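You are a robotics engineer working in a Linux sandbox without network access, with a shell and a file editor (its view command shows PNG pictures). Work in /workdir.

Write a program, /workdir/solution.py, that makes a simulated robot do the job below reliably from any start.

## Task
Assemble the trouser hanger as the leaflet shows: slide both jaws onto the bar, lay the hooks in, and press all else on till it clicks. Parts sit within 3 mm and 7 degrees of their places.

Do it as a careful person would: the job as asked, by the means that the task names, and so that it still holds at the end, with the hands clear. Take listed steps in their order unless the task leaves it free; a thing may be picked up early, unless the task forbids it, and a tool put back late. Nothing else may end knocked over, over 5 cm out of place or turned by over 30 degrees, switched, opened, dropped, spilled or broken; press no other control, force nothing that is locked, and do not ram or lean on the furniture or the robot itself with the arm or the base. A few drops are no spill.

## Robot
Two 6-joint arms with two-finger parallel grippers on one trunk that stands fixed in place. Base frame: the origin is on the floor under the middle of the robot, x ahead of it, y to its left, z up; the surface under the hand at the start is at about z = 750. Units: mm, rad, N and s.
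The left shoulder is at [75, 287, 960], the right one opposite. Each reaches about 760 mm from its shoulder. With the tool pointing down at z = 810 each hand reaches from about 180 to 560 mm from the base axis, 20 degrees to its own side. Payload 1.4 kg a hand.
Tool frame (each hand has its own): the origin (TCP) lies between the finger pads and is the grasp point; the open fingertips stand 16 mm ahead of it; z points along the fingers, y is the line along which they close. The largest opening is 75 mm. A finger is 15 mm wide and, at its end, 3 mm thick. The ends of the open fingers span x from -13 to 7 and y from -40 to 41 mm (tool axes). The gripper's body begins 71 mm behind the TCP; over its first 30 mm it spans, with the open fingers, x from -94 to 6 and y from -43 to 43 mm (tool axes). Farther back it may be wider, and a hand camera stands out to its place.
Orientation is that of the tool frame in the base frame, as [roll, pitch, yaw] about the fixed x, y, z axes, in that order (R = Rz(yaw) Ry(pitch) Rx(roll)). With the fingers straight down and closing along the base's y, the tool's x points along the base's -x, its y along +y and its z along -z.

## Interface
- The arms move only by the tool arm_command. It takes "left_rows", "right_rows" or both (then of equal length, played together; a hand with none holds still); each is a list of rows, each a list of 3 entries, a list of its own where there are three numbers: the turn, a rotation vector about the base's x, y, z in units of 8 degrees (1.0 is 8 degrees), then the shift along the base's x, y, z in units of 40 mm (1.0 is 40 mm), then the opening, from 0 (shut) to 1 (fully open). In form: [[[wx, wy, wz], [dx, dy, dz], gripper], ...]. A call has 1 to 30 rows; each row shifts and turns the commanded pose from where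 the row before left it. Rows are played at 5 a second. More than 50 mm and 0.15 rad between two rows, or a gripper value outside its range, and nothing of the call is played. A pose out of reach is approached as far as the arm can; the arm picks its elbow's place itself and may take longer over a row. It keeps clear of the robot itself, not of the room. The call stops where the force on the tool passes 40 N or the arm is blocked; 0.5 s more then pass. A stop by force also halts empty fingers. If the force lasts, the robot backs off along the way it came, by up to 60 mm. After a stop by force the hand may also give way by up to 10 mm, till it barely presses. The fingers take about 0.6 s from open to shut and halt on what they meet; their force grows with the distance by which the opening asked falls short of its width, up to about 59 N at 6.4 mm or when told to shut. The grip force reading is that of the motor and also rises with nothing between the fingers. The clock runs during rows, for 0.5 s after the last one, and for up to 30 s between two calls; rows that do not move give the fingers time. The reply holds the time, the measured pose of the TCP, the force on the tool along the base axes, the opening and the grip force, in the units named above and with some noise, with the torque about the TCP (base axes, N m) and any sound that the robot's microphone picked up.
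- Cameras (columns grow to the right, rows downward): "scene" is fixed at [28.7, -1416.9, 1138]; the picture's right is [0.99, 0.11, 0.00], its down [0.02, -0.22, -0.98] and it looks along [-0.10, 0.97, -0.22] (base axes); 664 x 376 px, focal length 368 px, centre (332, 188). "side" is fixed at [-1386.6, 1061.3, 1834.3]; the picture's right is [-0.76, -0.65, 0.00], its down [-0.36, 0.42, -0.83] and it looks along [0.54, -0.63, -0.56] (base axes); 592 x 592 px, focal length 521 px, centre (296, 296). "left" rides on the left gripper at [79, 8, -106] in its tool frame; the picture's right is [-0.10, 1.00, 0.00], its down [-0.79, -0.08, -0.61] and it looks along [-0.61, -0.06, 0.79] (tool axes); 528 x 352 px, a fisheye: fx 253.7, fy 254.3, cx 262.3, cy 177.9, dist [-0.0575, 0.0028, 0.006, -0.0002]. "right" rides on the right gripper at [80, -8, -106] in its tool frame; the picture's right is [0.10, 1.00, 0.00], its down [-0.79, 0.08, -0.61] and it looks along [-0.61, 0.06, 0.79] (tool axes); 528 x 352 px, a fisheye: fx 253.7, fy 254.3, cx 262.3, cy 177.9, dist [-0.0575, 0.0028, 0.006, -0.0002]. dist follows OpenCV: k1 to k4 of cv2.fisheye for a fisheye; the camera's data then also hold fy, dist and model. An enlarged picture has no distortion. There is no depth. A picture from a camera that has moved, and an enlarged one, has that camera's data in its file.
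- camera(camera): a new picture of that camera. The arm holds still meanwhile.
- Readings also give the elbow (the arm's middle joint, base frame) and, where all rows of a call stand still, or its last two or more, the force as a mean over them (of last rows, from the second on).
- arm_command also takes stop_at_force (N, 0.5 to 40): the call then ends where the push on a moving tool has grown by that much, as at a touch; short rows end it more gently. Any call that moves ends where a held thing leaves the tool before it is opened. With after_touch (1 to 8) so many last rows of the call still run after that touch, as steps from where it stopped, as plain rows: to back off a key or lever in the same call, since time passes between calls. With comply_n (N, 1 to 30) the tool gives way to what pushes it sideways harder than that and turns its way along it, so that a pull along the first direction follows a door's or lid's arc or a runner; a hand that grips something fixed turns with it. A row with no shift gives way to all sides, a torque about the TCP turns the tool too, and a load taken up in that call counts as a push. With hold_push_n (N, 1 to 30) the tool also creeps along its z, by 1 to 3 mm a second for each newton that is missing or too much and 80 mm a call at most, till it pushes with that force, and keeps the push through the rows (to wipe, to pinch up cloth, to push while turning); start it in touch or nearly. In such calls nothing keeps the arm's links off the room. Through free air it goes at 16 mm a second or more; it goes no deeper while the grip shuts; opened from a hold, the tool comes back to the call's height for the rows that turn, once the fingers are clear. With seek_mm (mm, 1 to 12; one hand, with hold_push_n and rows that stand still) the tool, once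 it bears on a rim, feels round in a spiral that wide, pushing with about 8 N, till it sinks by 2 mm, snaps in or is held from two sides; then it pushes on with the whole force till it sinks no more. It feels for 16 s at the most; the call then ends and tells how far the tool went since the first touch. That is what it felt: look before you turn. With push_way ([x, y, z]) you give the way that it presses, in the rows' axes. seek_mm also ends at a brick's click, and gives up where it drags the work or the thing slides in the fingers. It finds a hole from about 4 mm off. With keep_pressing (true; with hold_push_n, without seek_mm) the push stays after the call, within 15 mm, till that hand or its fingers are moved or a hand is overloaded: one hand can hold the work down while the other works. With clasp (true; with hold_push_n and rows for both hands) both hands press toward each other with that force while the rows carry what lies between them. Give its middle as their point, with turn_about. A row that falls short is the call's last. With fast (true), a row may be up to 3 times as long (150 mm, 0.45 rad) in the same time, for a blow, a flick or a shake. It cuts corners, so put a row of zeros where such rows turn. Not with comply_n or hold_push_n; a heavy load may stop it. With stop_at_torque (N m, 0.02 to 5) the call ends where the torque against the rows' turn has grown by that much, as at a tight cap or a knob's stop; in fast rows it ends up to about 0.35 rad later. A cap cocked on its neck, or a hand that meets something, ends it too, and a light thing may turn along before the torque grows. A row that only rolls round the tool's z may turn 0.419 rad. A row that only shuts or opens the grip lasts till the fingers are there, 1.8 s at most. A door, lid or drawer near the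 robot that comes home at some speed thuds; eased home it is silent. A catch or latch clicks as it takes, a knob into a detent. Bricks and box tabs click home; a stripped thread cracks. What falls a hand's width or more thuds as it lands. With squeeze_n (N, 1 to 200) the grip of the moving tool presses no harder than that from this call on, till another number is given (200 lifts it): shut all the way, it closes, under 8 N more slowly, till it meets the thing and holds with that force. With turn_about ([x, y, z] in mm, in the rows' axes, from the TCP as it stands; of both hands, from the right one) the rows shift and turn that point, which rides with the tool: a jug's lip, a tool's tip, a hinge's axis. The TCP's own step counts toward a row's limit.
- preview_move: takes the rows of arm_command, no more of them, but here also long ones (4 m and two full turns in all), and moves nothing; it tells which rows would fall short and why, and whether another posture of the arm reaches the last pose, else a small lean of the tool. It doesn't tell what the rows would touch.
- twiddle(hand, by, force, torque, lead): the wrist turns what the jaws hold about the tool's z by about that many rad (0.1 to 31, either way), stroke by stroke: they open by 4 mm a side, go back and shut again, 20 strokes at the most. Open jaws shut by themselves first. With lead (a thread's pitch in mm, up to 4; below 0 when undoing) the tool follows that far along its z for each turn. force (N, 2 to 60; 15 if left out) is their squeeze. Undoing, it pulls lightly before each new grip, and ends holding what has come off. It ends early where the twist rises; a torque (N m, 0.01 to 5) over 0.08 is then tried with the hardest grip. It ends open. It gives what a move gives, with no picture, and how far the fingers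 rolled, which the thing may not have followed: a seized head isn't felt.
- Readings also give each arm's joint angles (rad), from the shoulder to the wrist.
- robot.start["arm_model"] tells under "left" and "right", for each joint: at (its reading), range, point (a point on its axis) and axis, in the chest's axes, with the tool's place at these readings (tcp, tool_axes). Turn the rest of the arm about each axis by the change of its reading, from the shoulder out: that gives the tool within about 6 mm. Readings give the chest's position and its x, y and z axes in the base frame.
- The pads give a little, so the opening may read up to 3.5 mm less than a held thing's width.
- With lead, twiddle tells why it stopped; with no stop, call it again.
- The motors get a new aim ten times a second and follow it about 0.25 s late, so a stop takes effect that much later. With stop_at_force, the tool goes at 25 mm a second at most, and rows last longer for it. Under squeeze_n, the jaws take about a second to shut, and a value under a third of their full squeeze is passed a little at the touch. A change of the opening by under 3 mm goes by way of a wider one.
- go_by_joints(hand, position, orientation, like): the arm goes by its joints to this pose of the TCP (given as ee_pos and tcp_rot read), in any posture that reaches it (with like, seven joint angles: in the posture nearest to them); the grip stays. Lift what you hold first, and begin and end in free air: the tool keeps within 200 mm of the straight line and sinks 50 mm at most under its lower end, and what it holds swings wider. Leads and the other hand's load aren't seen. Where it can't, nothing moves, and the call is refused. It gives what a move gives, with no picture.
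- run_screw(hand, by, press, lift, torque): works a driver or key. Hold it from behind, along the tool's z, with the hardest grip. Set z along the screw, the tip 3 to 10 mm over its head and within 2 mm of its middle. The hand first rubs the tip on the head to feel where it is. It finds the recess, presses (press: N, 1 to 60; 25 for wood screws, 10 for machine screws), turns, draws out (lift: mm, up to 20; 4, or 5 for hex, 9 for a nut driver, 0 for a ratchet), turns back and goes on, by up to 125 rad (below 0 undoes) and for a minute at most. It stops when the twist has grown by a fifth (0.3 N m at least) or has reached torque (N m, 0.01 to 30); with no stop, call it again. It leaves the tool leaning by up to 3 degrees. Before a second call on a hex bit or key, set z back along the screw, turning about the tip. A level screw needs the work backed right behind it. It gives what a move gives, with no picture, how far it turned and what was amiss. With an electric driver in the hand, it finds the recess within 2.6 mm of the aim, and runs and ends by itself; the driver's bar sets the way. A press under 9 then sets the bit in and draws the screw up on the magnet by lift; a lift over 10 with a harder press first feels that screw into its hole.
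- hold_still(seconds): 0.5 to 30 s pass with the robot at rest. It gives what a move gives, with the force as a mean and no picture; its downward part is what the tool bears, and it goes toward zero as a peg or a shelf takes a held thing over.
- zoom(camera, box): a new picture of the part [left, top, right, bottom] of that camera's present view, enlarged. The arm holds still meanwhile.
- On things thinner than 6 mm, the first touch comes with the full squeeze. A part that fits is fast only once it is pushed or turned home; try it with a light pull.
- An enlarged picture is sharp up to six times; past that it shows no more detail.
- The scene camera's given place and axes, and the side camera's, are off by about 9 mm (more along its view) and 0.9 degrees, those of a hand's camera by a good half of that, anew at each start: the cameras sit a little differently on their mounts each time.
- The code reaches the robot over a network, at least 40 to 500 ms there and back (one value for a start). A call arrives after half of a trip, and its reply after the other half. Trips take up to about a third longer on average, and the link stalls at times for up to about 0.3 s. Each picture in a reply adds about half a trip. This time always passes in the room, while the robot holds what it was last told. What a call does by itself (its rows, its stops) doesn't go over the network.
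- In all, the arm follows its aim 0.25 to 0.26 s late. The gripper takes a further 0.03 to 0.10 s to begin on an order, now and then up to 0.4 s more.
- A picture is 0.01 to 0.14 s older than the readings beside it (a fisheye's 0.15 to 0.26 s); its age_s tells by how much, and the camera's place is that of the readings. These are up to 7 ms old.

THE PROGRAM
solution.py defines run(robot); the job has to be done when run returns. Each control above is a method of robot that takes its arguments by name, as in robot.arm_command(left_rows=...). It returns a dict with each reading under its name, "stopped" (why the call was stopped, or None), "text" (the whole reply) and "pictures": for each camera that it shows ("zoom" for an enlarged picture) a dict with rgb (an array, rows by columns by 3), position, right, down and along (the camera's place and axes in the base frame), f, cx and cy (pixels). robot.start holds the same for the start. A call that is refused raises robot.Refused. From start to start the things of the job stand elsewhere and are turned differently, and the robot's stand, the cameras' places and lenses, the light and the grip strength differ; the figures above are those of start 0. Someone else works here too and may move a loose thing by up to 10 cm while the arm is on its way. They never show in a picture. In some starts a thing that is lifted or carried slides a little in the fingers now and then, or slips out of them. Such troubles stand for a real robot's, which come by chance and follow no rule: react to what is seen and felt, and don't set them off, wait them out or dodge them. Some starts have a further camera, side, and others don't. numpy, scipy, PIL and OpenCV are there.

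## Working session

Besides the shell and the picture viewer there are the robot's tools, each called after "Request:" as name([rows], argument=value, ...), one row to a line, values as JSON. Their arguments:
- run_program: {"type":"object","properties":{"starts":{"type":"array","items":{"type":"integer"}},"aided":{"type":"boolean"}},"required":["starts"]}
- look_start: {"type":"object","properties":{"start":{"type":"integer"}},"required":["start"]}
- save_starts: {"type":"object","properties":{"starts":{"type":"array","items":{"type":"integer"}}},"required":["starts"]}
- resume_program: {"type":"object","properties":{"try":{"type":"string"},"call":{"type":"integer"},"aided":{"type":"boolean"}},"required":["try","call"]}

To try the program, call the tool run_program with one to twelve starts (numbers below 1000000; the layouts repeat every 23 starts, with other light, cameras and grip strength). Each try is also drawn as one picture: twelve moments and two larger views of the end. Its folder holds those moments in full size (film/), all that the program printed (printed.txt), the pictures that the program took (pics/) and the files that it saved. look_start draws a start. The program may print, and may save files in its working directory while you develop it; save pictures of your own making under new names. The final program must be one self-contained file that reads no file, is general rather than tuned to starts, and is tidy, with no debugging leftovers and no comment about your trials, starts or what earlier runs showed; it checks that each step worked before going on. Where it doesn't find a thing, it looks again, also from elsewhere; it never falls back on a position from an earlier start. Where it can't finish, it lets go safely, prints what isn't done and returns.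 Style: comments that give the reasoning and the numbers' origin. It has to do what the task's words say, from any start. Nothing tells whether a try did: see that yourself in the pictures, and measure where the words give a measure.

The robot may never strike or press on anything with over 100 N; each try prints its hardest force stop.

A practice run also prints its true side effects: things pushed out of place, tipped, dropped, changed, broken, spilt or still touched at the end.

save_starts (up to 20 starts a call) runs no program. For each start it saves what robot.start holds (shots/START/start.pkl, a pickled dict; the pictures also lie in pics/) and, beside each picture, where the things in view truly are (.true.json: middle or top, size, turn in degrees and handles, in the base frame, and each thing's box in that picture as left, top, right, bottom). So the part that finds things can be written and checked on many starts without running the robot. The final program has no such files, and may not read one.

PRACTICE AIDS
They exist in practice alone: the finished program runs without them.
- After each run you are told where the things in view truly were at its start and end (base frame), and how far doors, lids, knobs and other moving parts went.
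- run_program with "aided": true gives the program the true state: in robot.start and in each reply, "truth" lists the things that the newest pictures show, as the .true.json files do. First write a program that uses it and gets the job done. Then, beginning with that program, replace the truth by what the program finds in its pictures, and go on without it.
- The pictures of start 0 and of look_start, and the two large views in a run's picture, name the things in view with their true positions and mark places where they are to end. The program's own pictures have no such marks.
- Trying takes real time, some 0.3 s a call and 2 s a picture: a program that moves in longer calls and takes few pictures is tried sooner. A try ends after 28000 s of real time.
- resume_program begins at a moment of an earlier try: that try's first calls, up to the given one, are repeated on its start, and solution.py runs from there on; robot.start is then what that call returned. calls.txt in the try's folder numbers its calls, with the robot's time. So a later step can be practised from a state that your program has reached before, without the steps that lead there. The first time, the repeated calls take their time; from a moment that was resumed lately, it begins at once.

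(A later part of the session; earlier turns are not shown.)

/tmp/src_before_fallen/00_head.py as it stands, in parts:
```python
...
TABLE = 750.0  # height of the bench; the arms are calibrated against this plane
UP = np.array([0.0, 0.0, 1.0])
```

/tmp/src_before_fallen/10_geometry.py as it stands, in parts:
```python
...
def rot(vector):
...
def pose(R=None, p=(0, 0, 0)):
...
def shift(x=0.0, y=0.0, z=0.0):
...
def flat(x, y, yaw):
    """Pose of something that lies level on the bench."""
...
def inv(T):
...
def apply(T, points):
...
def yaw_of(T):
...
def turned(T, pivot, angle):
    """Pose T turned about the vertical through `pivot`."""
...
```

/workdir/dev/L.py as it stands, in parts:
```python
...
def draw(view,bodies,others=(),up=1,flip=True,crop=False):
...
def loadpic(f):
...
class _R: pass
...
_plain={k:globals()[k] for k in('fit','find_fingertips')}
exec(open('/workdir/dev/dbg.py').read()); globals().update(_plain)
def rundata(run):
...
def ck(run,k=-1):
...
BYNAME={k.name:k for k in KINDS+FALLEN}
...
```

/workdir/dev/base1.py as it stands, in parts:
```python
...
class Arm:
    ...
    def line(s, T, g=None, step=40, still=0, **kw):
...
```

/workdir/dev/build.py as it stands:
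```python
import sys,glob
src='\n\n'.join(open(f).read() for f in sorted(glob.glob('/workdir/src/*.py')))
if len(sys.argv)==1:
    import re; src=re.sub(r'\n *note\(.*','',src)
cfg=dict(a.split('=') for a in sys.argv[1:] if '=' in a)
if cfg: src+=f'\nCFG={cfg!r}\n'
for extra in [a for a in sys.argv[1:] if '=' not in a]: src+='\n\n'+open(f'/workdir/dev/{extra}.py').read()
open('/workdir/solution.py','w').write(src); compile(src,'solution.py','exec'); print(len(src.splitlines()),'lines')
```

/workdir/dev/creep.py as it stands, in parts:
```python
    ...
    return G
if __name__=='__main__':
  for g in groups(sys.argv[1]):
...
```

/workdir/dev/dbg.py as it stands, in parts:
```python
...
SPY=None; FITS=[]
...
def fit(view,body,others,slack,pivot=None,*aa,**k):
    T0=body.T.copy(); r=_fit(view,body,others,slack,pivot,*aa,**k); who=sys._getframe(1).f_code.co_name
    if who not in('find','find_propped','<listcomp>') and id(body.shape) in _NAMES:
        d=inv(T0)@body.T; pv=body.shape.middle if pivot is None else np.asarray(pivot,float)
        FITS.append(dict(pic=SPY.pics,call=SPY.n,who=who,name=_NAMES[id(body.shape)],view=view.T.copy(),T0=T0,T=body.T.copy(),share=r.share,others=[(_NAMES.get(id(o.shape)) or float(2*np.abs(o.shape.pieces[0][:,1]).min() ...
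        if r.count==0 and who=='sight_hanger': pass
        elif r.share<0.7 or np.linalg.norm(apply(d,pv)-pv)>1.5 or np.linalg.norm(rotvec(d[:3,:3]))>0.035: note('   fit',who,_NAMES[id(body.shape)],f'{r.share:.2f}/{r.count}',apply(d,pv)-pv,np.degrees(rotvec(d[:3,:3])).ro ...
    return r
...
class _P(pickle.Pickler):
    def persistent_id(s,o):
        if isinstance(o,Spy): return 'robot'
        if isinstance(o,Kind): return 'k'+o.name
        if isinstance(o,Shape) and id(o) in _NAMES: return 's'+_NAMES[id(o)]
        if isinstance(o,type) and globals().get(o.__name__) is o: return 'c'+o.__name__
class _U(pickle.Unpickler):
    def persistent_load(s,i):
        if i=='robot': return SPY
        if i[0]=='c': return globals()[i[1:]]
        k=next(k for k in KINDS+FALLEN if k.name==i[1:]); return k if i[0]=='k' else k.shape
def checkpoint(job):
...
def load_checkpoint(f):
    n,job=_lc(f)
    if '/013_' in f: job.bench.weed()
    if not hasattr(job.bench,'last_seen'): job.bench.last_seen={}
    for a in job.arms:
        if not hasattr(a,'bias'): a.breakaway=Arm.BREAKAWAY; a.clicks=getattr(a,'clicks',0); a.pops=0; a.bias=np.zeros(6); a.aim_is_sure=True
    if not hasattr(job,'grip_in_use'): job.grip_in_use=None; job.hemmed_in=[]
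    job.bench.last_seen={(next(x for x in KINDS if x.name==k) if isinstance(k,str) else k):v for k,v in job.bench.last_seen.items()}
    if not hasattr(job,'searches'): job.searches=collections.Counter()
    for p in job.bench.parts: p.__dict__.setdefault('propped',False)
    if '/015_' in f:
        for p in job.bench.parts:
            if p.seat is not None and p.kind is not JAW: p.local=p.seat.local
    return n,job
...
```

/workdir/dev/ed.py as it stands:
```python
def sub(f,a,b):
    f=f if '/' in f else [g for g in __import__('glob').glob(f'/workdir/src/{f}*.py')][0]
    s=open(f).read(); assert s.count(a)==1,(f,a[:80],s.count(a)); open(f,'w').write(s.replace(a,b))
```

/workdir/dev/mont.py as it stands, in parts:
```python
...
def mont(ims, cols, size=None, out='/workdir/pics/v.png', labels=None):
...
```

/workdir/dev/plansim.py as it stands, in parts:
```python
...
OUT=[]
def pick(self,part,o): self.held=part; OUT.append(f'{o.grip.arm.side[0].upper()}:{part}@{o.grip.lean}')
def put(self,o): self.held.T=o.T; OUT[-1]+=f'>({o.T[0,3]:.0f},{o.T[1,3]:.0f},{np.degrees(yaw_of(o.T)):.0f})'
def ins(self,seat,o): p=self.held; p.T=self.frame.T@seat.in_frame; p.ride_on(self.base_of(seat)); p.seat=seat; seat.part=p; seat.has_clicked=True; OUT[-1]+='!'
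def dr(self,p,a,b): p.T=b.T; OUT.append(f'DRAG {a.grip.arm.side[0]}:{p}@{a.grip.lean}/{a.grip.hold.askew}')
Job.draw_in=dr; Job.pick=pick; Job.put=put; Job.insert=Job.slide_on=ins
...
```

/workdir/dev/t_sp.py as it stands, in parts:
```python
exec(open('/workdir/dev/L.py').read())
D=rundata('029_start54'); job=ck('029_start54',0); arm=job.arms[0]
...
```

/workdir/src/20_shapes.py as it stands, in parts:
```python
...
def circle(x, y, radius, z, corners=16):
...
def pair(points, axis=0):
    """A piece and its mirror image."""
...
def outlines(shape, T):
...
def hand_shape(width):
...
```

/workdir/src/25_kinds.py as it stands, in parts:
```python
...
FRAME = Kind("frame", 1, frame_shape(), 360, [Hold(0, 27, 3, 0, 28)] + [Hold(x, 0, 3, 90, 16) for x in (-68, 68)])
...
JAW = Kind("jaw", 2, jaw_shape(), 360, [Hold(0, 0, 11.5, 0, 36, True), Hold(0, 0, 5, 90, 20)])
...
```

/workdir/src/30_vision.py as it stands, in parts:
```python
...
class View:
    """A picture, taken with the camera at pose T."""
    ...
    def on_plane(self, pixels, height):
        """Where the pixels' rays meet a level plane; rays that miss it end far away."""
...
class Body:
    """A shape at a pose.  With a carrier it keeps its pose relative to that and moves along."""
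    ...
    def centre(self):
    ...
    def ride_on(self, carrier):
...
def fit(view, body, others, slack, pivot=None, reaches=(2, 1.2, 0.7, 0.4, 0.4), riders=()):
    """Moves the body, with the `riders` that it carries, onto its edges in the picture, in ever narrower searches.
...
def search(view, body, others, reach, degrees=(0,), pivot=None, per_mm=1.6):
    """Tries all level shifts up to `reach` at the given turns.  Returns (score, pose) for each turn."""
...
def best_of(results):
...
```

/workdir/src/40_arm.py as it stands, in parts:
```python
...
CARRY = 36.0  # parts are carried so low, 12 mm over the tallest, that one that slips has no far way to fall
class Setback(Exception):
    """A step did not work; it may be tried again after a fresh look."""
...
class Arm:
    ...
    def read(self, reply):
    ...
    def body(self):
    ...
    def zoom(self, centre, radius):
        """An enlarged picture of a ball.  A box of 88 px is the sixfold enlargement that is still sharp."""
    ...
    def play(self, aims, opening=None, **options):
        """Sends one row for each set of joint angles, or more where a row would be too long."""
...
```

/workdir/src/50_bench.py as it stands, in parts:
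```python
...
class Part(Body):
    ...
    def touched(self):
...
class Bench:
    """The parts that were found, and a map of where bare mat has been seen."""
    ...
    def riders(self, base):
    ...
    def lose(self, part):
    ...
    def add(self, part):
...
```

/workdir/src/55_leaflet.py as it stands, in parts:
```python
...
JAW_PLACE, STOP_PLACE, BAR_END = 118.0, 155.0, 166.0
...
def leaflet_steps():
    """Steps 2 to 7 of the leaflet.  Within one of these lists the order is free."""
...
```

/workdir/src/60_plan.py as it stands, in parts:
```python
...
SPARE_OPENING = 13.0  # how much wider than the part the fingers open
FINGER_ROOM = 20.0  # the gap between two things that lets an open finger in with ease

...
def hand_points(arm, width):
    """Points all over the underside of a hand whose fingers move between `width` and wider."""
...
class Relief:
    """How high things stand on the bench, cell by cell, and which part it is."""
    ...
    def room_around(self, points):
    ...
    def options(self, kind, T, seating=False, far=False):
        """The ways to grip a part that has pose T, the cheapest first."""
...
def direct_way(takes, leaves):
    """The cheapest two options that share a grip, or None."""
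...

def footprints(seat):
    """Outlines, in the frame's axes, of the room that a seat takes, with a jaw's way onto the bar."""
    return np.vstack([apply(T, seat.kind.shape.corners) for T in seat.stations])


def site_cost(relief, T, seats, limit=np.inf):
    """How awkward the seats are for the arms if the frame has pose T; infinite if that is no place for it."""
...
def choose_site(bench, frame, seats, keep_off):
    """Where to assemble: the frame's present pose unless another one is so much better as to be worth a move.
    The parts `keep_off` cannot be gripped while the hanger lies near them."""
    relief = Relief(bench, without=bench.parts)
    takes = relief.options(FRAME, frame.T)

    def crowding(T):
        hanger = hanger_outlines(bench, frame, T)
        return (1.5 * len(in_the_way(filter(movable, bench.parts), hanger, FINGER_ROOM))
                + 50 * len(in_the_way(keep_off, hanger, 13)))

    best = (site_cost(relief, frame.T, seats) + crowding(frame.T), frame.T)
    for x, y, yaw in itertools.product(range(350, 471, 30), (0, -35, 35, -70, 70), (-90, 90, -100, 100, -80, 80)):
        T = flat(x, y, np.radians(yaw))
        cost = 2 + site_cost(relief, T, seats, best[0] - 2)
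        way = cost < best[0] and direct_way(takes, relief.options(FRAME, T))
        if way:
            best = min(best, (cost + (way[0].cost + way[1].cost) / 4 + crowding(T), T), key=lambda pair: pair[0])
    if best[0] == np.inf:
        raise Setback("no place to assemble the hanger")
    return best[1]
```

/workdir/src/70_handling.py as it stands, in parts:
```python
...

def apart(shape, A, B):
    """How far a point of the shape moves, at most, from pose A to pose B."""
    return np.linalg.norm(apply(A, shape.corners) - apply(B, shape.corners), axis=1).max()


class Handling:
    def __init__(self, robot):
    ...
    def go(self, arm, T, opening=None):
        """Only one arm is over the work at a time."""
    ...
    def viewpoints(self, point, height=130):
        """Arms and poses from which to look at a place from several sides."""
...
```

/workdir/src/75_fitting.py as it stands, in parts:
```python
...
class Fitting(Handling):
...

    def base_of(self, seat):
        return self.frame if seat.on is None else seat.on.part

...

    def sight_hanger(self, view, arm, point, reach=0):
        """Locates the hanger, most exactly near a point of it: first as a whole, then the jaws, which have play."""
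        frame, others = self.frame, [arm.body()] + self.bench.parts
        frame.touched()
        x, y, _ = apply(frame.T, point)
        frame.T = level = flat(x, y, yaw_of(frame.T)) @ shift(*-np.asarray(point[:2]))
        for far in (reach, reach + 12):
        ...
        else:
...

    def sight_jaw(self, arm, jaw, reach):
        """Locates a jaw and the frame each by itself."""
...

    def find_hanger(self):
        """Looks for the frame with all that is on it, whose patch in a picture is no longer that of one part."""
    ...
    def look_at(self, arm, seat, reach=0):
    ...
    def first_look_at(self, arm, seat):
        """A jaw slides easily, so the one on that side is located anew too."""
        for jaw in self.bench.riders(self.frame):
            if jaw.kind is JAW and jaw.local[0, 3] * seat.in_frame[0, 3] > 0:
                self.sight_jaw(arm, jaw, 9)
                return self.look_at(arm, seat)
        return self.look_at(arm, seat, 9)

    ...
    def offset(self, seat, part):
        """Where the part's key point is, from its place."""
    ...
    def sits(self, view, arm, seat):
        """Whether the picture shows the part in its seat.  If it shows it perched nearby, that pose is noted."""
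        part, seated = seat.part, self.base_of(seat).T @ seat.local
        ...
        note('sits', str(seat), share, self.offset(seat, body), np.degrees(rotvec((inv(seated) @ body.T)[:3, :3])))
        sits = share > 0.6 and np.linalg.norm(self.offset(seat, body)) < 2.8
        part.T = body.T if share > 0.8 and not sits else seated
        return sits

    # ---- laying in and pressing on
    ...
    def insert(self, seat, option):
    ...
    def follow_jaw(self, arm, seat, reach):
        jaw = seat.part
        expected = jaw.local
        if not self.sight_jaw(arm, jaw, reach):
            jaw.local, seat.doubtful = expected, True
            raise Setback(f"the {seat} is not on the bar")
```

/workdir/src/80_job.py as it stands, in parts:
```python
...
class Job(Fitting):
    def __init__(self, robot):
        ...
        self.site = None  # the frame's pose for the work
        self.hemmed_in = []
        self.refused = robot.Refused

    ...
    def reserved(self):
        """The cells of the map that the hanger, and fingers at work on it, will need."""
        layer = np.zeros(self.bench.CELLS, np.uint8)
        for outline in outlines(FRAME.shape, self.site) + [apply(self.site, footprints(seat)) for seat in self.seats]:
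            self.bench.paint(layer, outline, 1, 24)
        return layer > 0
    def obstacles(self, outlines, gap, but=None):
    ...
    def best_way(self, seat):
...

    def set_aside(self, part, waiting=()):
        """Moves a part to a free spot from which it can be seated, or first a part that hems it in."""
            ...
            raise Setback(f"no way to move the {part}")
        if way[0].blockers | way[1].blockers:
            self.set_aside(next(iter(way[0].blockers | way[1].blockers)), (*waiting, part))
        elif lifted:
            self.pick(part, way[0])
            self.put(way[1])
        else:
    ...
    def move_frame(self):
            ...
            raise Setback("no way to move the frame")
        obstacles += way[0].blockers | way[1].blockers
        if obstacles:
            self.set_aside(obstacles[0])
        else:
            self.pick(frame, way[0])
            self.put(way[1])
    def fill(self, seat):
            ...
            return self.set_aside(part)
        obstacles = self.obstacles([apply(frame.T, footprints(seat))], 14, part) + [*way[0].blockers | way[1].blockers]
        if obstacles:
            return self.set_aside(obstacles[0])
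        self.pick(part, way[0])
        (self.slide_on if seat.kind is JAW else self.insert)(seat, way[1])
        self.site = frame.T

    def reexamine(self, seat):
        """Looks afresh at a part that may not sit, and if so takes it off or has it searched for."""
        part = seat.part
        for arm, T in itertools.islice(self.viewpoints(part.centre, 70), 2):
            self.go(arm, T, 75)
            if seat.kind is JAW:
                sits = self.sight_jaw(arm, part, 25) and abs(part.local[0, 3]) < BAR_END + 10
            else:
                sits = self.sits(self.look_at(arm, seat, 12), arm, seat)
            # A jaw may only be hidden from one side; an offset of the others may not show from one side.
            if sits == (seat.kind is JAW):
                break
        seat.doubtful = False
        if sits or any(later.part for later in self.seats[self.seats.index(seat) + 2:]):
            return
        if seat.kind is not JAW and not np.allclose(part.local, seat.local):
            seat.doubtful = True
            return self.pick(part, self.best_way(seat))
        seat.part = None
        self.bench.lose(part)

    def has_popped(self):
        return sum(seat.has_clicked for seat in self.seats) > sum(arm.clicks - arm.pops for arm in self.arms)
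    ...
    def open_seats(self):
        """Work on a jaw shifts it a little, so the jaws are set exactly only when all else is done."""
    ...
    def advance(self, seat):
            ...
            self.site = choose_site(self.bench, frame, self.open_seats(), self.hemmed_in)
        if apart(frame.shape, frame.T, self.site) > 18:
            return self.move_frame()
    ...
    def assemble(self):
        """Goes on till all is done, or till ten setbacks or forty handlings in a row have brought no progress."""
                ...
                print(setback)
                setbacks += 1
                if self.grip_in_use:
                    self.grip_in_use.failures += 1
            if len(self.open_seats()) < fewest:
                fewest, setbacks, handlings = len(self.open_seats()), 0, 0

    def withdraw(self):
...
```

View /workdir/pics/v.png

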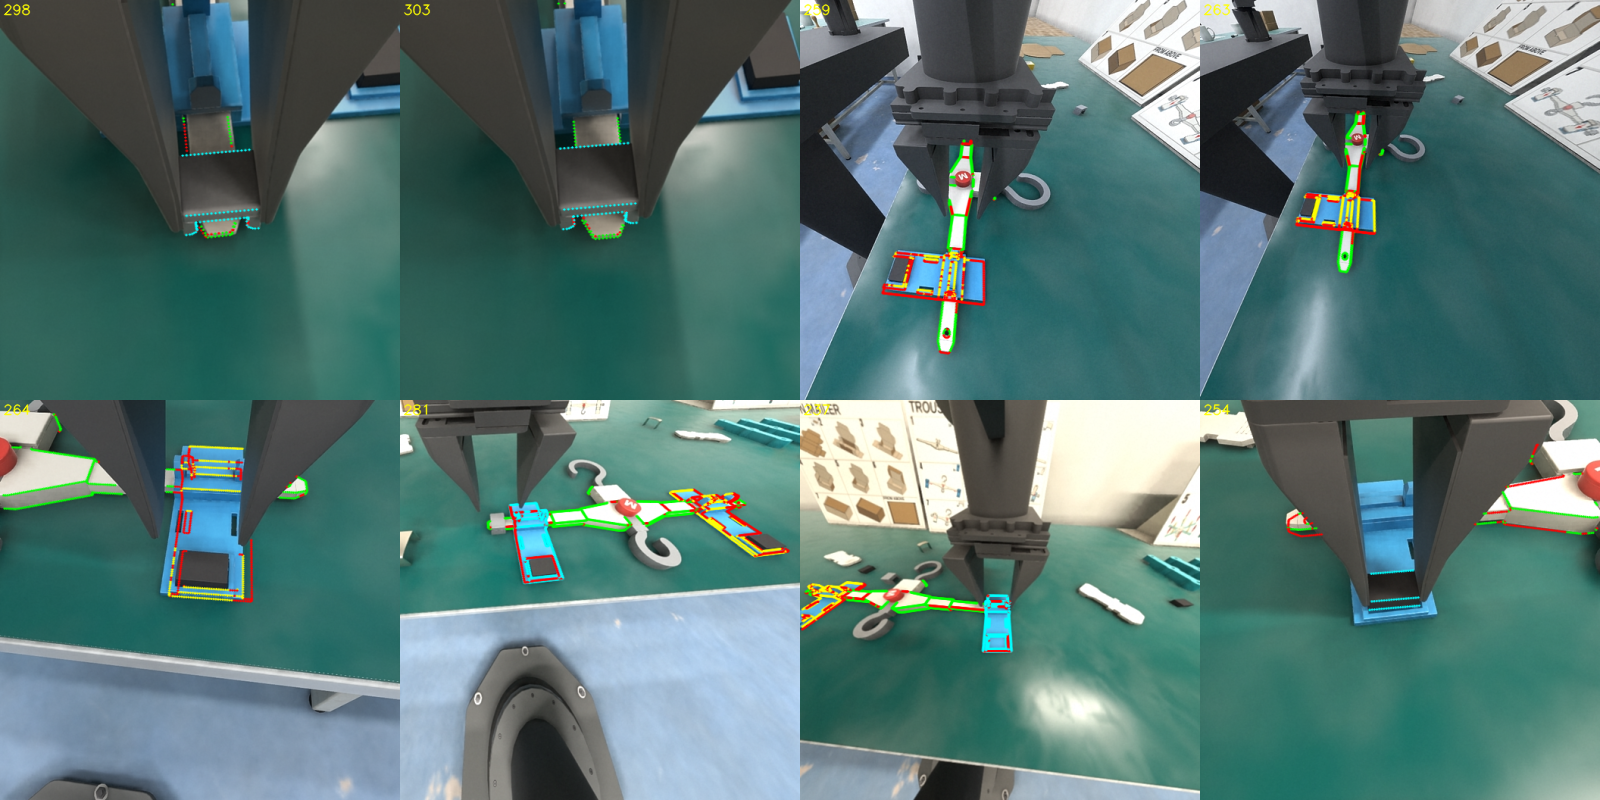

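```bash
cd /workdir && cp -r src /tmp/src_030 && python3 - <<'E'
import sys; sys.path.insert(0,'dev')
from ed import sub
s=open('src/75_fitting.py').read()
a=s.index('    def sight_hanger'); b=s.index('    def find_hanger')
s=s[:a]+'''    def fit_hanger(self, view, others, point):
        """Fits the hanger as a whole, and then the jaws, which have play.  Returns the share of edges found."""
        frame, slack = self.frame, [3, 3, 1, 0.6, 0.6, 3]
        fit(view, frame, others, slack, point, riders=self.bench.riders(frame))
        for jaw in self.jaws():
            x, y, _ = jaw.local[:3, 3]  # the bar leaves it 0.6 mm to either side
            jaw.local = pose(rot(yaw_of(jaw.local) * UP), (x, np.clip(y, -0.6, 0.6), 0))
            fit(view, jaw, others, [1, 0.2, 0.1, 0.3, 0.1, 1], (0, 0, 6), riders=self.bench.riders(jaw))
        return fit(view, frame, others, np.divide(slack, 30), point, (0.4,), self.bench.riders(frame)).share

    def sight_hanger(self, view, arm, point, reach=0):
        """Locates the hanger, most exactly near a point of it."""
        frame, others = self.frame, [arm.body()] + self.bench.parts
        frame.touched()
        jaws = self.jaws()

        def attempt(T, places, far=0):
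            frame.T = flat(*apply(T, point)[:2], yaw_of(T)) @ shift(*-np.asarray(point[:2]))
            for jaw, jaw.local in zip(jaws, places):
                pass
            if far:
                frame.T = best_of(search(view, frame, others, far, (-2, 0, 2), point))[1]
            return self.fit_hanger(view, others, point), frame.T, [jaw.local for jaw in jaws]

        before = frame.T, [jaw.local for jaw in jaws]
        share, T, places = attempt(*before, reach)
        if share < 0.5:
            share, T, places = best_of([(share, T, places), attempt(*before, reach + 12)])
        if share < 0.8 and self.jaws(point[0]):
            # A jaw slides at a touch, and then the fit has stayed either with the frame or with the jaw.
            slides = [attempt(T @ shift(-back), [shift(way * (place[0, 3] * point[0] > 0)) @ place for place in places])
                      for way in (-6.5, -3, 3, 6.5) for back in (0, way)]
            if best_of(slides)[0] > share + 0.06:
                note('slid', share, best_of(slides)[0], [p[0, 3] for p in places], [p[0, 3] for p in best_of(slides)[2]])
                share, T, places = best_of(slides)
        frame.T, places = (T, places) if share > 0.45 else before
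        for jaw, place in zip(jaws, places):
            jaw.local = place
        if share <= 0.45:
            self.frame_astray = True
            raise Setback("the frame is no longer where it was")

    def sight_jaw(self, arm, jaw, reach):
        """Locates a jaw and the frame each by itself.  False if the jaw is not seen on the bar's line."""
        frame, others, expected = self.frame, [arm.body()] + self.bench.parts, jaw.local
        point = (math.copysign(JAW_PLACE, jaw.local[0, 3]), 0, 6)
        view = arm.zoom(apply(frame.T, point), 90)
        jaw.ride_on(None)
        try:
            self.sight_hanger(view, arm, point, reach)
            jaw.T = frame.T @ shift(z=-TABLE) @ flat(*(inv(frame.T) @ jaw.T)[:2, 3], 0)
            jaw.T = best_of(search(view, jaw, others, reach, (-4, 0, 4)))[1]
            share = fit(view, jaw, others, [3, 3, 0.3, 1, 0.5, 3], (0, 0, 6), riders=self.bench.riders(jaw)).share
            self.sight_hanger(view, arm, point)
            seen = inv(frame.T) @ jaw.T
        finally:
            jaw.carrier, jaw.local = frame, expected
        note('jaw', seen[:3, 3], np.degrees(yaw_of(seen)), share)
        if share > 0.45 and abs(seen[1, 3]) < 3.5 and abs(yaw_of(seen)) < 0.15:
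            jaw.local = seen
        return jaw.local is seen

'''+s[b:]
s=s.replace('''            for jaw, jaw.local in zip(jaws, places):
                pass
''','''            for jaw, place in zip(jaws, places):
                jaw.local = place
''')
open('src/75_fitting.py','w').write(s)
sub('75','''    def base_of(self, seat):''','''    def jaws(self, side=None):
        """Those on the bar; with `side`, only the one on that side of its middle."""
        return [part for part in self.bench.riders(self.frame)
                if part.kind is JAW and (side is None or part.local[0, 3] * side > 0)]

    def base_of(self, seat):''')
sub('75','''        for jaw in self.bench.riders(self.frame):
            if jaw.kind is JAW and jaw.local[0, 3] * seat.in_frame[0, 3] > 0:
                self.sight_jaw(arm, jaw, 9)
                return self.look_at(arm, seat)
        return self.look_at(arm, seat, 9)''','''        located = any(self.sight_jaw(arm, jaw, 12) for jaw in self.jaws(seat.in_frame[0, 3]))
        return self.look_at(arm, seat, 0 if located else 9)''')
sub('75','''        jaw = seat.part
        expected = jaw.local
        if not self.sight_jaw(arm, jaw, reach):
            jaw.local, seat.doubtful = expected, True
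''','''        if not self.sight_jaw(arm, seat.part, reach):
            seat.doubtful = True
''')
E
cat > dev/t_hanger.py <<'E'
exec(open('/workdir/dev/L.py').read())
note=lambda *a:None
def scene(D,f):
    j=Job.__new__(Job); j.bench=Bench([]); fr=Part(FRAME,f['T'].copy()); j.bench.parts=[fr]; seats=[s for st in leaflet_steps() for s in st]
    hand=None; P=[]
    for n,T in f['others']:
        if isinstance(n,str): P.append(Part(BYNAME[n],T.copy()))
        else: hand=Body(hand_shape(round(n)),T)
    for s in seats:
        base=fr if s.on is None else s.on.part
        for p in P:
            if base and p.kind is s.kind and p.carrier is None and np.abs((inv(base.T@s.local)@p.T)[:3,3]).max()<(14 if s.kind is JAW else 0.01): p.ride_on(base); s.part=p
    j.bench.parts+=P; fr.T=f['T0'].copy(); a=_R(); a.body=lambda:hand
    return j,a,View(loadpic(D['files'][f['pic']]),f['view'])
if __name__=='__main__':
  for run in sys.argv[1:]:
    D=rundata(run); seen=set(); out=[]; n=0; t=time.time()
    sj={f['pic'] for f in D['fits'] if f['who']=='sight_jaw'}
    for f in D['fits']:
        if f['who']=='sight_hanger' and f['name']=='frame' and f['pic'] not in seen|sj and f['share']<0.8:
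            seen.add(f['pic']); j,a,v=scene(D,f)
            if not j.jaws(): continue
            c=apply(inv(j.frame.T),v.on_plane([v.size/2],TABLE+10)[0]); c[2]=5
            if abs(c[0])<80: continue
            c[0]=np.clip(c[0],-155,155); n+=1; got=[]
            note=lambda *a:got.append(a)
            try: j.sight_hanger(v,a,c)
            except Setback as e: out.append(f'{f["pic"]}:SB')
            for g in got:
                if g[0]=='slid': out.append(f'{f["pic"]}:{g[1]:.2f}>{g[2]:.2f} {max(np.subtract(g[4],g[3]),key=abs):.1f}')
    print(run,n,f'{time.time()-t:.0f}s',out)
E
OMP_NUM_THREADS=1 python3 dev/t_hanger.py 030_start{12,13,15,16,17,18,19,20,21,22,69}
```

```text
030_start12 8 4s ['272:0.75>0.87 2.7', '298:0.51>0.79 -6.5', '299:0.65>0.74 0.5', '300:0.62>0.74 -6.5', '301:0.61>0.78 0.6', '302:0.56>0.75 0.6', '303:0.59>0.76 0.5']
030_start13 13 7s ['278:0.76>0.84 1.8', '279:0.71>0.83 2.9', '280:0.79>0.85 1.8', '381:0.79>0.90 -1.1']
030_start15 12 7s ['281:0.67>0.83 3.6']
030_start16 13 9s ['205:0.71>0.80 1.1', '206:0.72>0.84 0.9', '207:0.68>0.80 1.2', '208:0.68>0.80 1.5', '209:0.65>0.76 2.5', '210:0.73>0.79 2.7', '211:0.68>0.79 2.6', '212:0.64>0.81 2.7', '213:0.67>0.77 2.9', '214:0.58>0.74 2.6', '215:0.57>0.72 2.6', '216:0.55>0.79 4.7', '217:0.55>0.81 6.3']
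030_start17 7 4s ['281:0.67>0.91 3.4', '332:0.63>0.75 1.2', '333:0.68>0.81 1.2']
030_start18 14 9s ['248:0.76>0.89 2.3', '287:0.70>0.84 -2.8', '369:0.78>0.86 0.9', '370:0.69>0.85 2.2', '371:0.71>0.79 2.4', '372:0.64>0.86 2.4', '373:0.70>0.86 2.3']
030_start19 3 2s ['302:0.68>0.91 4.6']
030_start20 8 3s ['252:0.63>0.80 -3.1', '257:0.78>0.84 -1.7', '263:0.67>0.80 -3.2', '284:0.78>0.87 -0.5']
030_start21 7 4s ['264:0.63>0.85 -3.2', '295:0.79>0.87 3.0', '346:0.79>0.89 -1.1']
030_start22 16 8s ['293:0.75>0.82 -3.1', '387:0.77>0.90 -2.3']
030_start69 12 4s ['259:0.64>0.86 3.2']
```

```bash
cd /workdir && dev/lg 030_start12 748 815 | grep -v "fit sight_hanger jaw\|refit" | cut -c1-100; cat > /tmp/b.py <<'E'
__name__='x'; exec(open('/workdir/dev/t_hanger.py').read())
D=rundata('030_start12'); ims=[]
for pic in (297,298,299,301):
    f=next(f for f in D['fits'] if f['pic']==pic and f['name']=='frame'); j,a,v=scene(D,f)
    j.sight_hanger(v,a,np.array([-155,0,0.])); print(j.frame.T[:3,3],[x.local[0,3] for x in j.jaws()])
    ims.append(draw(v,[j.frame]+j.bench.riders(j.frame),[a.body()]+j.bench.parts,up=1)[:330,100:450])
mont(ims,4,400)
E
OMP_NUM_THREADS=1 python3 /tmp/b.py
```

```text
[748 p290] >> insert end stop on the left <left lean -10 cost 0.3 at [385. 226.] 89>
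[753 p293] fit sight_jaw jaw 0.68/300 [0.28 0.41 -0.04] [0.6 0. -0.3]
[753 p293] jaw [-114.24 0.43 0.01] -0.29 0.68
[762 p297] aligned [0.34 0.99 10.2 ]
[766 p297] entered [-1.21 -3.5 3.57]
[767 p298] fit sight_hanger frame 0.56/232 [0.36 -2.17 -0.24] [0. 0.1 1.1]
[772 p299] fit sight_hanger frame 0.55/268 [0.19 0.59 0.77] [-0.4 -0.2 -0.6]
[777 p300] fit sight_hanger frame 0.60/274 [-0.53 -0.22 1.19] [-0.4 -0.3 0. ]
[781 p301] fit sight_hanger frame 0.62/278 [0.8 0.24 1.19] [-0.4 -0.2 -0.2]
[784 p302] fit sight_hanger frame 0.56/282 [-0.59 0.15 1. ] [-0.3 -0.3 0.1]
[788 p303] fit sight_hanger frame 0.55/270 [0.08 -0.21 0.93] [-0.2 -0.2 -0. ]
[791 p303] aligned [0.24 0.61 5.86]
[796 p303] entered [-0.03 -1.25 2.29]
[797 p303] pressed 4 [0.61 -2.2 -0.6 ]
[798 p303] REPLY {'heard': 'snap'} 
[798 p303] pressed 10 [0.76 -2.43 -2. ]
[801 p304] >> pick end stop <right lean 20 cost 1.7 at [513. -43.] -138>
[807 p306] fit locate end stop 0.95/175 [2. 0.32 -1.84] [-0.3 1.6 0.1]
[809 p307] fit locate end stop 0.91/176 [1.85 -0.14 -1.19] [-0.3 1.3 -0.1]
[383.03  70.91 749.62] [np.float64(-114.03046603222543), np.float64(118.42005442680066)]
[383.28  64.39 749.98] [np.float64(-120.53289886721588), np.float64(118.42005442680079)]
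[381.18  70.21 750.42] [np.float64(-114.00708431731368), np.float64(118.42005442680063)]
[380.16  69.95 749.63] [np.float64(-114.01836854642065), np.float64(118.42005442680073)]
```

View /workdir/pics/v.png

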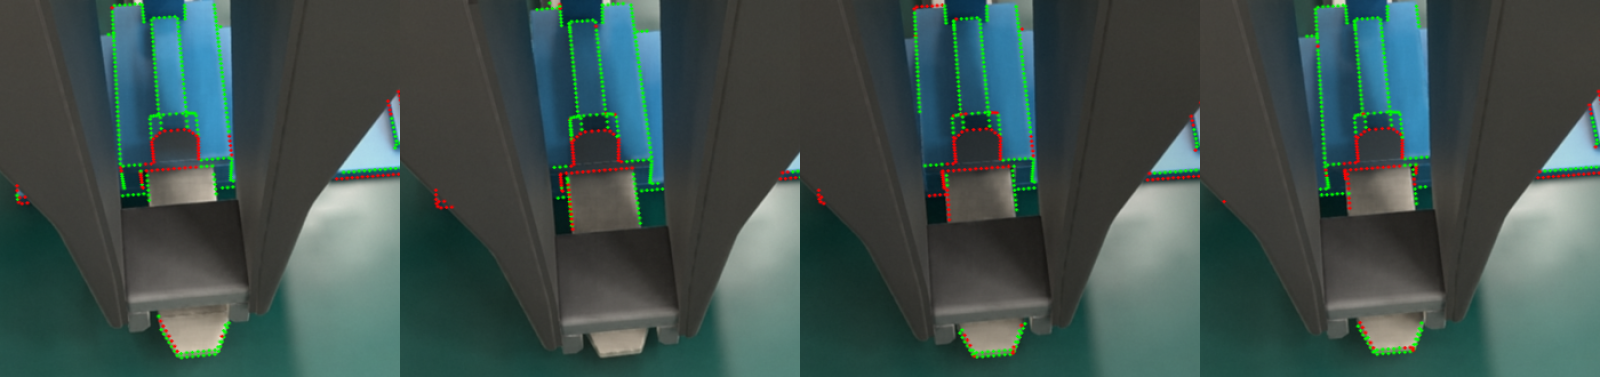

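```bash
cd /workdir && python3 - <<'E'
import sys; sys.path.insert(0,'dev')
from ed import sub
s=open('src/75_fitting.py').read()
a=s.index('    def fit_hanger'); b=s.index('    def sight_jaw')
s=s[:a]+'''    def arrange(self, T, places):
        self.frame.T = T
        for jaw, place in zip(self.jaws(), places):
            jaw.local = place

    def fit_hanger(self, view, others, point, T, places, reach=0):
        """Fits the hanger as a whole and then the jaws, which have play, starting from the frame's pose T and the
        jaws' places on it.  Returns the fit with the new pose and places."""
        frame, riders = self.frame, self.bench.riders(self.frame)
        self.arrange(flat(*apply(T, point)[:2], yaw_of(T)) @ shift(*-np.asarray(point[:2])), places)
        if reach:
            frame.T = best_of(search(view, frame, others, reach, (-2, 0, 2), point))[1]
        fit(view, frame, others, [3, 3, 1, 0.6, 0.6, 3], point, riders=riders)
        for jaw in self.jaws():
            x, y, _ = jaw.local[:3, 3]  # the bar leaves it 0.6 mm to either side
            jaw.local = pose(rot(yaw_of(jaw.local) * UP), (x, np.clip(y, -0.6, 0.6), 0))
            fit(view, jaw, others, [1, 0.2, 0.1, 0.3, 0.1, 1], (0, 0, 6), riders=self.bench.riders(jaw))
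        return fit(view, frame, others, [0.05] * 6, point, (0.4,), riders), frame.T, [jaw.local for jaw in self.jaws()]

    def sight_hanger(self, view, arm, point, reach=0):
        """Locates the hanger, most exactly near a point of it."""
        self.frame.touched()
        attempt = functools.partial(self.fit_hanger, view, [arm.body()] + self.bench.parts, point)
        before = self.frame.T, [jaw.local for jaw in self.jaws()]
        best = attempt(*before, reach)
        if best[0].share < 0.5:
            best = best_of([best, attempt(*before, reach + 12)])
        if best[0].share < 0.8:
            best = best_of([best, attempt(*best[1:])])
        (share, count), T, places = best
        if share < 0.8 and self.jaws(point[0]):
            # A jaw slides at a touch, and then the fit has stayed either with the frame or with the jaw.
            slides = [attempt(T @ shift(-back), [shift(way * (place[0, 3] * point[0] > 0)) @ place for place in places])
                      for way in (-6.5, -3, 3, 6.5) for back in (0, way)]
            best = best_of([best] + [slide for slide in slides
                                     if slide[0].share * min(slide[0].count, count) > (share + 0.06) * count])
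            note('slid', share, best[0].share, [p[0, 3] for p in places], [p[0, 3] for p in best[2]]) if best[1] is not T else 0
        if best[0].share < 0.45:
            self.arrange(*before)
            self.frame_astray = True
            raise Setback("the frame is no longer where it was")
        self.arrange(*best[1:])

'''+s[b:]
open('src/75_fitting.py','w').write(s)
E
OMP_NUM_THREADS=1 python3 dev/t_hanger.py 030_start{12,13,15,16,17,18,19,20,21,22,69} 025_start{46,47,50,51,52,53,55,56,57}
```

```text
030_start12 8 4s ['272:0.75>0.87 2.1', '299:0.66>0.76 0.5', '300:0.62>0.73 0.8', '301:0.61>0.77 0.6', '302:0.56>0.74 0.6', '303:0.61>0.78 0.6']
030_start13 13 5s ['278:0.76>0.84 1.8', '279:0.77>0.84 1.8']
030_start15 12 8s ['281:0.68>0.88 4.0']
030_start16 13 9s ['210:0.73>0.79 2.7', '211:0.68>0.79 2.6', '212:0.64>0.81 2.7', '213:0.67>0.77 2.9', '214:0.58>0.74 2.6', '215:0.57>0.72 2.6', '216:0.57>0.80 5.1', '217:0.55>0.81 6.4']
030_start17 7 5s ['281:0.68>0.91 3.4', '332:0.66>0.76 1.2', '333:0.68>0.81 1.2']
030_start18 14 8s ['248:0.76>0.89 2.2', '370:0.71>0.83 2.1', '371:0.77>0.84 1.0', '372:0.64>0.85 2.4', '373:0.70>0.86 2.3']
030_start19 3 1s ['302:0.69>0.90 4.6']
030_start20 8 4s ['263:0.67>0.80 -3.2']
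030_start21 7 4s ['264:0.64>0.86 -4.3', '346:0.79>0.89 -1.1']
030_start22 16 10s ['387:0.78>0.89 -2.2']
030_start69 12 5s ['254:0.68>0.78 1.2']
025_start46 4 1s []
025_start47 13 7s ['249:0.73>0.84 3.0', '250:0.65>0.88 5.0', '271:0.63>0.87 -3.9']
025_start50 4 3s []
025_start51 3 2s ['379:0.79>0.87 -0.6']
025_start52 4 2s []
025_start53 13 8s ['380:0.78>0.85 -0.5']
025_start55 10 6s ['350:0.80>0.87 -1.3']
025_start56 21 11s ['305:0.79>0.87 -1.6', '342:0.67>0.76 2.5', '347:0.78>0.86 3.0', '352:0.61>0.73 -3.0']
025_start57 19 11s ['261:0.64>0.86 -3.6', '334:0.77>0.88 -1.5']
```

```bash
cd /workdir && python3 - <<'E'
import sys; sys.path.insert(0,'dev')
from ed import sub
sub('75','''        """Whether the picture shows the part in its seat.  If it shows it perched nearby, that pose is noted."""''',
'''        """True if the picture shows the part in its seat; False if it shows it perched nearby, which pose is then
        noted; None if it shows neither."""''')
sub('75','''        sits = share > 0.6 and np.linalg.norm(self.offset(seat, body)) < 2.8
        part.T = body.T if share > 0.8 and not sits else seated
        return sits
''','''        sits = bool(np.linalg.norm(self.offset(seat, body)) < 2.8)
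        verdict = sits if share > (0.6 if sits else 0.8) else None
        part.T = body.T if verdict is False else seated
        return verdict
''')
s=open('src/80_job.py').read()
a=s.index('    def reexamine'); b=s.index('    def has_popped')
s=s[:a]+'''    def reexamine(self, seat):
        """Looks afresh at a part that may not sit, and if so takes it off or has it searched for."""
        part, verdicts = seat.part, []
        for arm, T in itertools.islice(self.viewpoints(part.centre, 70), 4):
            self.go(arm, T, 75)
            if seat.kind is not JAW:
                verdicts.append(self.sits(self.first_look_at(arm, seat), arm, seat))
            elif self.sight_jaw(arm, part, 25) and abs(part.local[0, 3]) < BAR_END + 10:
                verdicts.append(True)
            if False in verdicts or verdicts.count(True) == 2:  # an offset may not show from one side
                break
        if False in verdicts:
            return self.pick(part, self.best_way(seat))
        seat.doubtful = False
        if True not in verdicts and not any(later.part for later in self.seats[self.seats.index(seat) + 2:]):
            seat.part = None
            self.bench.lose(part)

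'''+s[b:]
open('src/80_job.py','w').write(s)
sub('80','''        self.hemmed_in = []
''','''        self.hemmed_in = []  # parts that cannot be gripped while the hanger lies so near
        self.spoilt = []  # outlines of where no part is to be put, lest the same moves go round in circles
''')
sub('80','''        """The cells of the map that the hanger, and fingers at work on it, will need."""
        layer = np.zeros(self.bench.CELLS, np.uint8)
        for outline in outlines(FRAME.shape, self.site) + [apply(self.site, footprints(seat)) for seat in self.seats]:
''','''        """The cells of the map that are spoilt, or that the hanger and fingers at work on it will need."""
        layer = np.zeros(self.bench.CELLS, np.uint8)
        seats = [apply(self.site, footprints(seat)) for seat in self.seats]
        for outline in outlines(FRAME.shape, self.site) + seats + self.spoilt:
''')
sub('80','''    def set_aside(self, part, waiting=()):''','''    def make_room(self, part, way, obstacles=(), waiting=()):
        """Sets aside one of the parts that obstruct a way of moving this part.  False if there is none."""
        for obstacle in [*obstacles, *way[0].blockers | way[1].blockers]:
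            for option in way:
                hand = apply(option.grip.tool, hand_points(option.grip.arm, option.grip.hold.width))
                self.spoilt.append(apply(option.T, np.vstack([part.shape.corners, hand[hand[:, 2] < CARRY]])))
            self.set_aside(obstacle, waiting)
            return True
        return False

    def set_aside(self, part, waiting=()):''')
sub('80','''        if way[0].blockers | way[1].blockers:
            self.set_aside(next(iter(way[0].blockers | way[1].blockers)), (*waiting, part))
        elif lifted:
            self.pick(part, way[0])
''','''        if self.make_room(part, way, (), (*waiting, part)):
            return
        if lifted:
            self.spoilt.append(apply(way[1].T, [part.shape.middle]))
            self.pick(part, way[0])
''')
sub('80','''        obstacles += way[0].blockers | way[1].blockers
        if obstacles:
            self.set_aside(obstacles[0])
        else:
''','''        if not self.make_room(frame, way, obstacles):
''')
sub('80','''        obstacles = self.obstacles([apply(frame.T, footprints(seat))], 14, part) + [*way[0].blockers | way[1].blockers]
        if obstacles:
            return self.set_aside(obstacles[0])
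        self.pick(part, way[0])
        (self.slide_on if seat.kind is JAW else self.insert)(seat, way[1])
        self.site = frame.T
''','''        if not self.make_room(part, way, self.obstacles([apply(frame.T, footprints(seat))], 14, part)):
            self.pick(part, way[0])
            (self.slide_on if seat.kind is JAW else self.insert)(seat, way[1])
            self.site = frame.T
''')
sub('80','''                setbacks += 1
''','''                setbacks += 1
                self.spoilt = []
''')
sub('80','''                fewest, setbacks, handlings = len(self.open_seats()), 0, 0
''','''                fewest, setbacks, handlings, self.spoilt = len(self.open_seats()), 0, 0, []
''')
sub('60','''    best = (site_cost(relief, frame.T, seats) + crowding(frame.T), frame.T)
    for x, y, yaw in itertools.product(range(350, 471, 30), (0, -35, 35, -70, 70), (-90, 90, -100, 100, -80, 80)):
        T = flat(x, y, np.radians(yaw))
        cost = 2 + site_cost(relief, T, seats, best[0] - 2)
        way = cost < best[0] and direct_way(takes, relief.options(FRAME, T))
        if way:
            best = min(best, (cost + (way[0].cost + way[1].cost) / 4 + crowding(T), T), key=lambda pair: pair[0])
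''','''    best = (site_cost(relief, frame.T, seats) + crowding(frame.T), frame.T)
    for x, y, yaw in itertools.product(range(350, 471, 30), (0, -35, 35, -70, 70), (-90, 90, -100, 100, -80, 80)):
        T = flat(x, y, np.radians(yaw))
        promising = apart(frame.shape, frame.T, T) > SITE_TOLERANCE and site_cost(relief, T, seats, best[0]) < best[0]
        way = promising and direct_way(takes, relief.options(FRAME, T))
        if way:
            # The frame lands some way off, and the work shifts it, so the site has to be good all round.
            cost = 2 + (way[0].cost + way[1].cost) / 4 + crowding(T)
            if cost + site_cost(relief, T, seats) < best[0]:
                cost += np.mean([site_cost(relief, shift(*off) @ T, seats) for off in circle(0, 0, 12, 0, 4)])
                best = min(best, (cost, T), key=lambda pair: pair[0])
''')
sub('60','''FINGER_ROOM = 20.0''','''SITE_TOLERANCE = 18.0  # a frame so near to the site that was chosen for it is left where it is
FINGER_ROOM = 20.0''')
sub('80','self.site) > 18:','self.site) > SITE_TOLERANCE:')
t='''def apart(shape, A, B):
    """How far a point of the shape moves, at most, from pose A to pose B."""
    return np.linalg.norm(apply(A, shape.corners) - apply(B, shape.corners), axis=1).max()


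'''
sub('70',t,''); sub('60','def footprints(seat):',t+'def footprints(seat):')
E
cat > dev/mc.py <<'E'
exec(open('/workdir/dev/L.py').read())
note=lambda *a:None
Job.advance=_advance
OUT=[]; import traceback
def noisy(T,c,mm=3,deg=2.5): return shift(*rng.normal(0,mm,2))@turned(T,c,np.radians(rng.normal(0,deg)))
def mover(j,part):
    if part.seat or j.bench.riders(part) or rng.random()>0.04: return
    r=Relief(j.bench,[part])
    for _ in range(30):
        a=rng.uniform(0,7); T=shift(*rng.uniform(40,100)*np.array([np.cos(a),np.sin(a)]))@turned(part.T,part.centre,rng.uniform(-.4,.4))
        if r.room_around(apply(T,part.shape.points))>3: part.T=T; j.grip_in_use=None; raise Setback(f'MOVED {part} to {part.centre[:2].round()}')
def pick(self,part,o): mover(self,part); self.held=part; OUT.append(f'{o.grip.arm.side[0].upper()}:{part}@{o.grip.lean}')
def put(self,o): self.held.T=o.T; self.held.T=noisy(o.T,self.held.centre); OUT[-1]+=f'>({o.T[0,3]:.0f},{o.T[1,3]:.0f},{np.degrees(yaw_of(o.T)):.0f})'
def ins(self,seat,o):
    p=self.held; p.T=self.frame.T@seat.in_frame; p.ride_on(self.base_of(seat)); p.seat=seat; seat.part=p; seat.has_clicked=True; OUT[-1]+='!'; self.frame.T=noisy(self.frame.T,self.frame.centre,2,1)
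def dr(self,p,a,b): mover(self,p); p.T=b.T; p.T=noisy(p.T,p.centre,4,8); OUT.append(f'DRAG {a.grip.arm.side[0]}:{p}@{a.grip.lean}/{a.grip.hold.askew}')
Job.draw_in=dr; Job.pick=pick; Job.put=put; Job.insert=Job.slide_on=ins; Job.recover=Job.inspect=lambda s:None; Job.has_popped=lambda s:False
Bench.lose=lambda s,p:None
_print=print; print=lambda *a:OUT.append('['+str(a[0])+']')
for seed in range(*map(int,sys.argv[1].split('-'))):
  for run in sys.argv[2:]:
    rng=np.random.default_rng(seed*1000+int(run[-2:])); j=ck(run,0); j.spoilt=[]; j.refused=Refused; OUT.clear(); t0=time.time()
    for p in j.bench.parts: p.sighting=None
    try: j.assemble()
    except Exception: OUT.append(traceback.format_exc()[-400:])
    bad=[o for o in OUT if o[0]=='[' and 'MOVED' not in o]
    if j.open_seats(): _print('\nFAIL',seed,run,[o for o in OUT if 'MOVED' in o],' '.join(OUT[-14:-7]),flush=True); pickle.dump(0,open('/dev/null','wb'))
    else: _print(f'{run[-2:]}:{len(OUT)}/{time.time()-t0:.0f}s',*bad,end=' ',flush=True)
E
(OMP_NUM_THREADS=1 timeout 560 python3 dev/mc.py 0-2 030_start{12..22} > /tmp/mc1.txt 2>&1 &); OMP_NUM_THREADS=1 timeout 560 python3 dev/mc.py 0-2 025_start{46..57} > /tmp/mc2.txt 2>&1; sleep 5; cat /tmp/mc1.txt /tmp/mc2.txt | cut -c1-700
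```

```text
12:21/9s 13:24/9s 14:22/12s 15:25/9s 16:18/8s 17:24/9s 18:24/9s 19:30/8s 20:24/5s 21:24/7s 22:28/10s 12:22/8s 13:21/8s 14:19/11s 15:24/8s 16:18/8s 17:24/10s 18:25/10s 19:28/9s 20:24/6s 21:23/7s 22:29/10s 46:26/10s 47:27/7s 48:22/9s 49:26/10s 50:21/4s 51:28/8s 52:23/11s 53:26/8s 54:21/8s 55:20/5s 56:20/9s 57:22/9s 46:28/9s 47:25/6s 48:21/8s 49:25/9s 50:25/4s 51:29/8s 52:23/12s 53:26/8s 54:22/9s 55:22/6s 56:22/10s 57:25/10s 
```

```bash
cd /workdir && python3 - <<'E'
import sys; sys.path.insert(0,'dev')
from ed import sub
sub('/workdir/dev/dbg.py',"    if not hasattr(job,'searches')","    if not hasattr(job,'spoilt'): job.spoilt=[]; job.refused=SPY.Refused\n    if not hasattr(job,'searches')")
sub('/workdir/dev/dbg.py',"if r.count==0 and who=='sight_hanger': pass","if who=='fit_hanger' and (r.count==0 or not aa or sys._getframe(2).f_code.co_name!='sight_hanger' or 'count' in sys._getframe(2).f_locals): pass")
sub('/workdir/dev/dbg.py',"        if isinstance(o,Spy): return 'robot'\n","        if isinstance(o,Spy): return 'robot'\n        if o is SPY.Refused and o is not None: return 'Refused'\n")
sub('/workdir/dev/dbg.py',"        if i=='robot': return SPY\n","        if i=='robot': return SPY\n        if i=='Refused': return SPY.Refused\n")
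E
python3 dev/build.py dbg max=2300 && python3 dev/names.py | tail -4; (OMP_NUM_THREADS=1 nohup nice -n 19 python3 dev/mc.py 2-12 030_start{12..22} 025_start{46..57} > /tmp/mc1.txt 2>&1 &)
```

```text
2578 lines
undefined set()
unused {'json', 'persistent_id', '_TN', 'truth', 'run', 'os', 'persistent_load', '_', '__getattr__', '__str__'}
bad globals set()
long [635, 1260, 1919]
```

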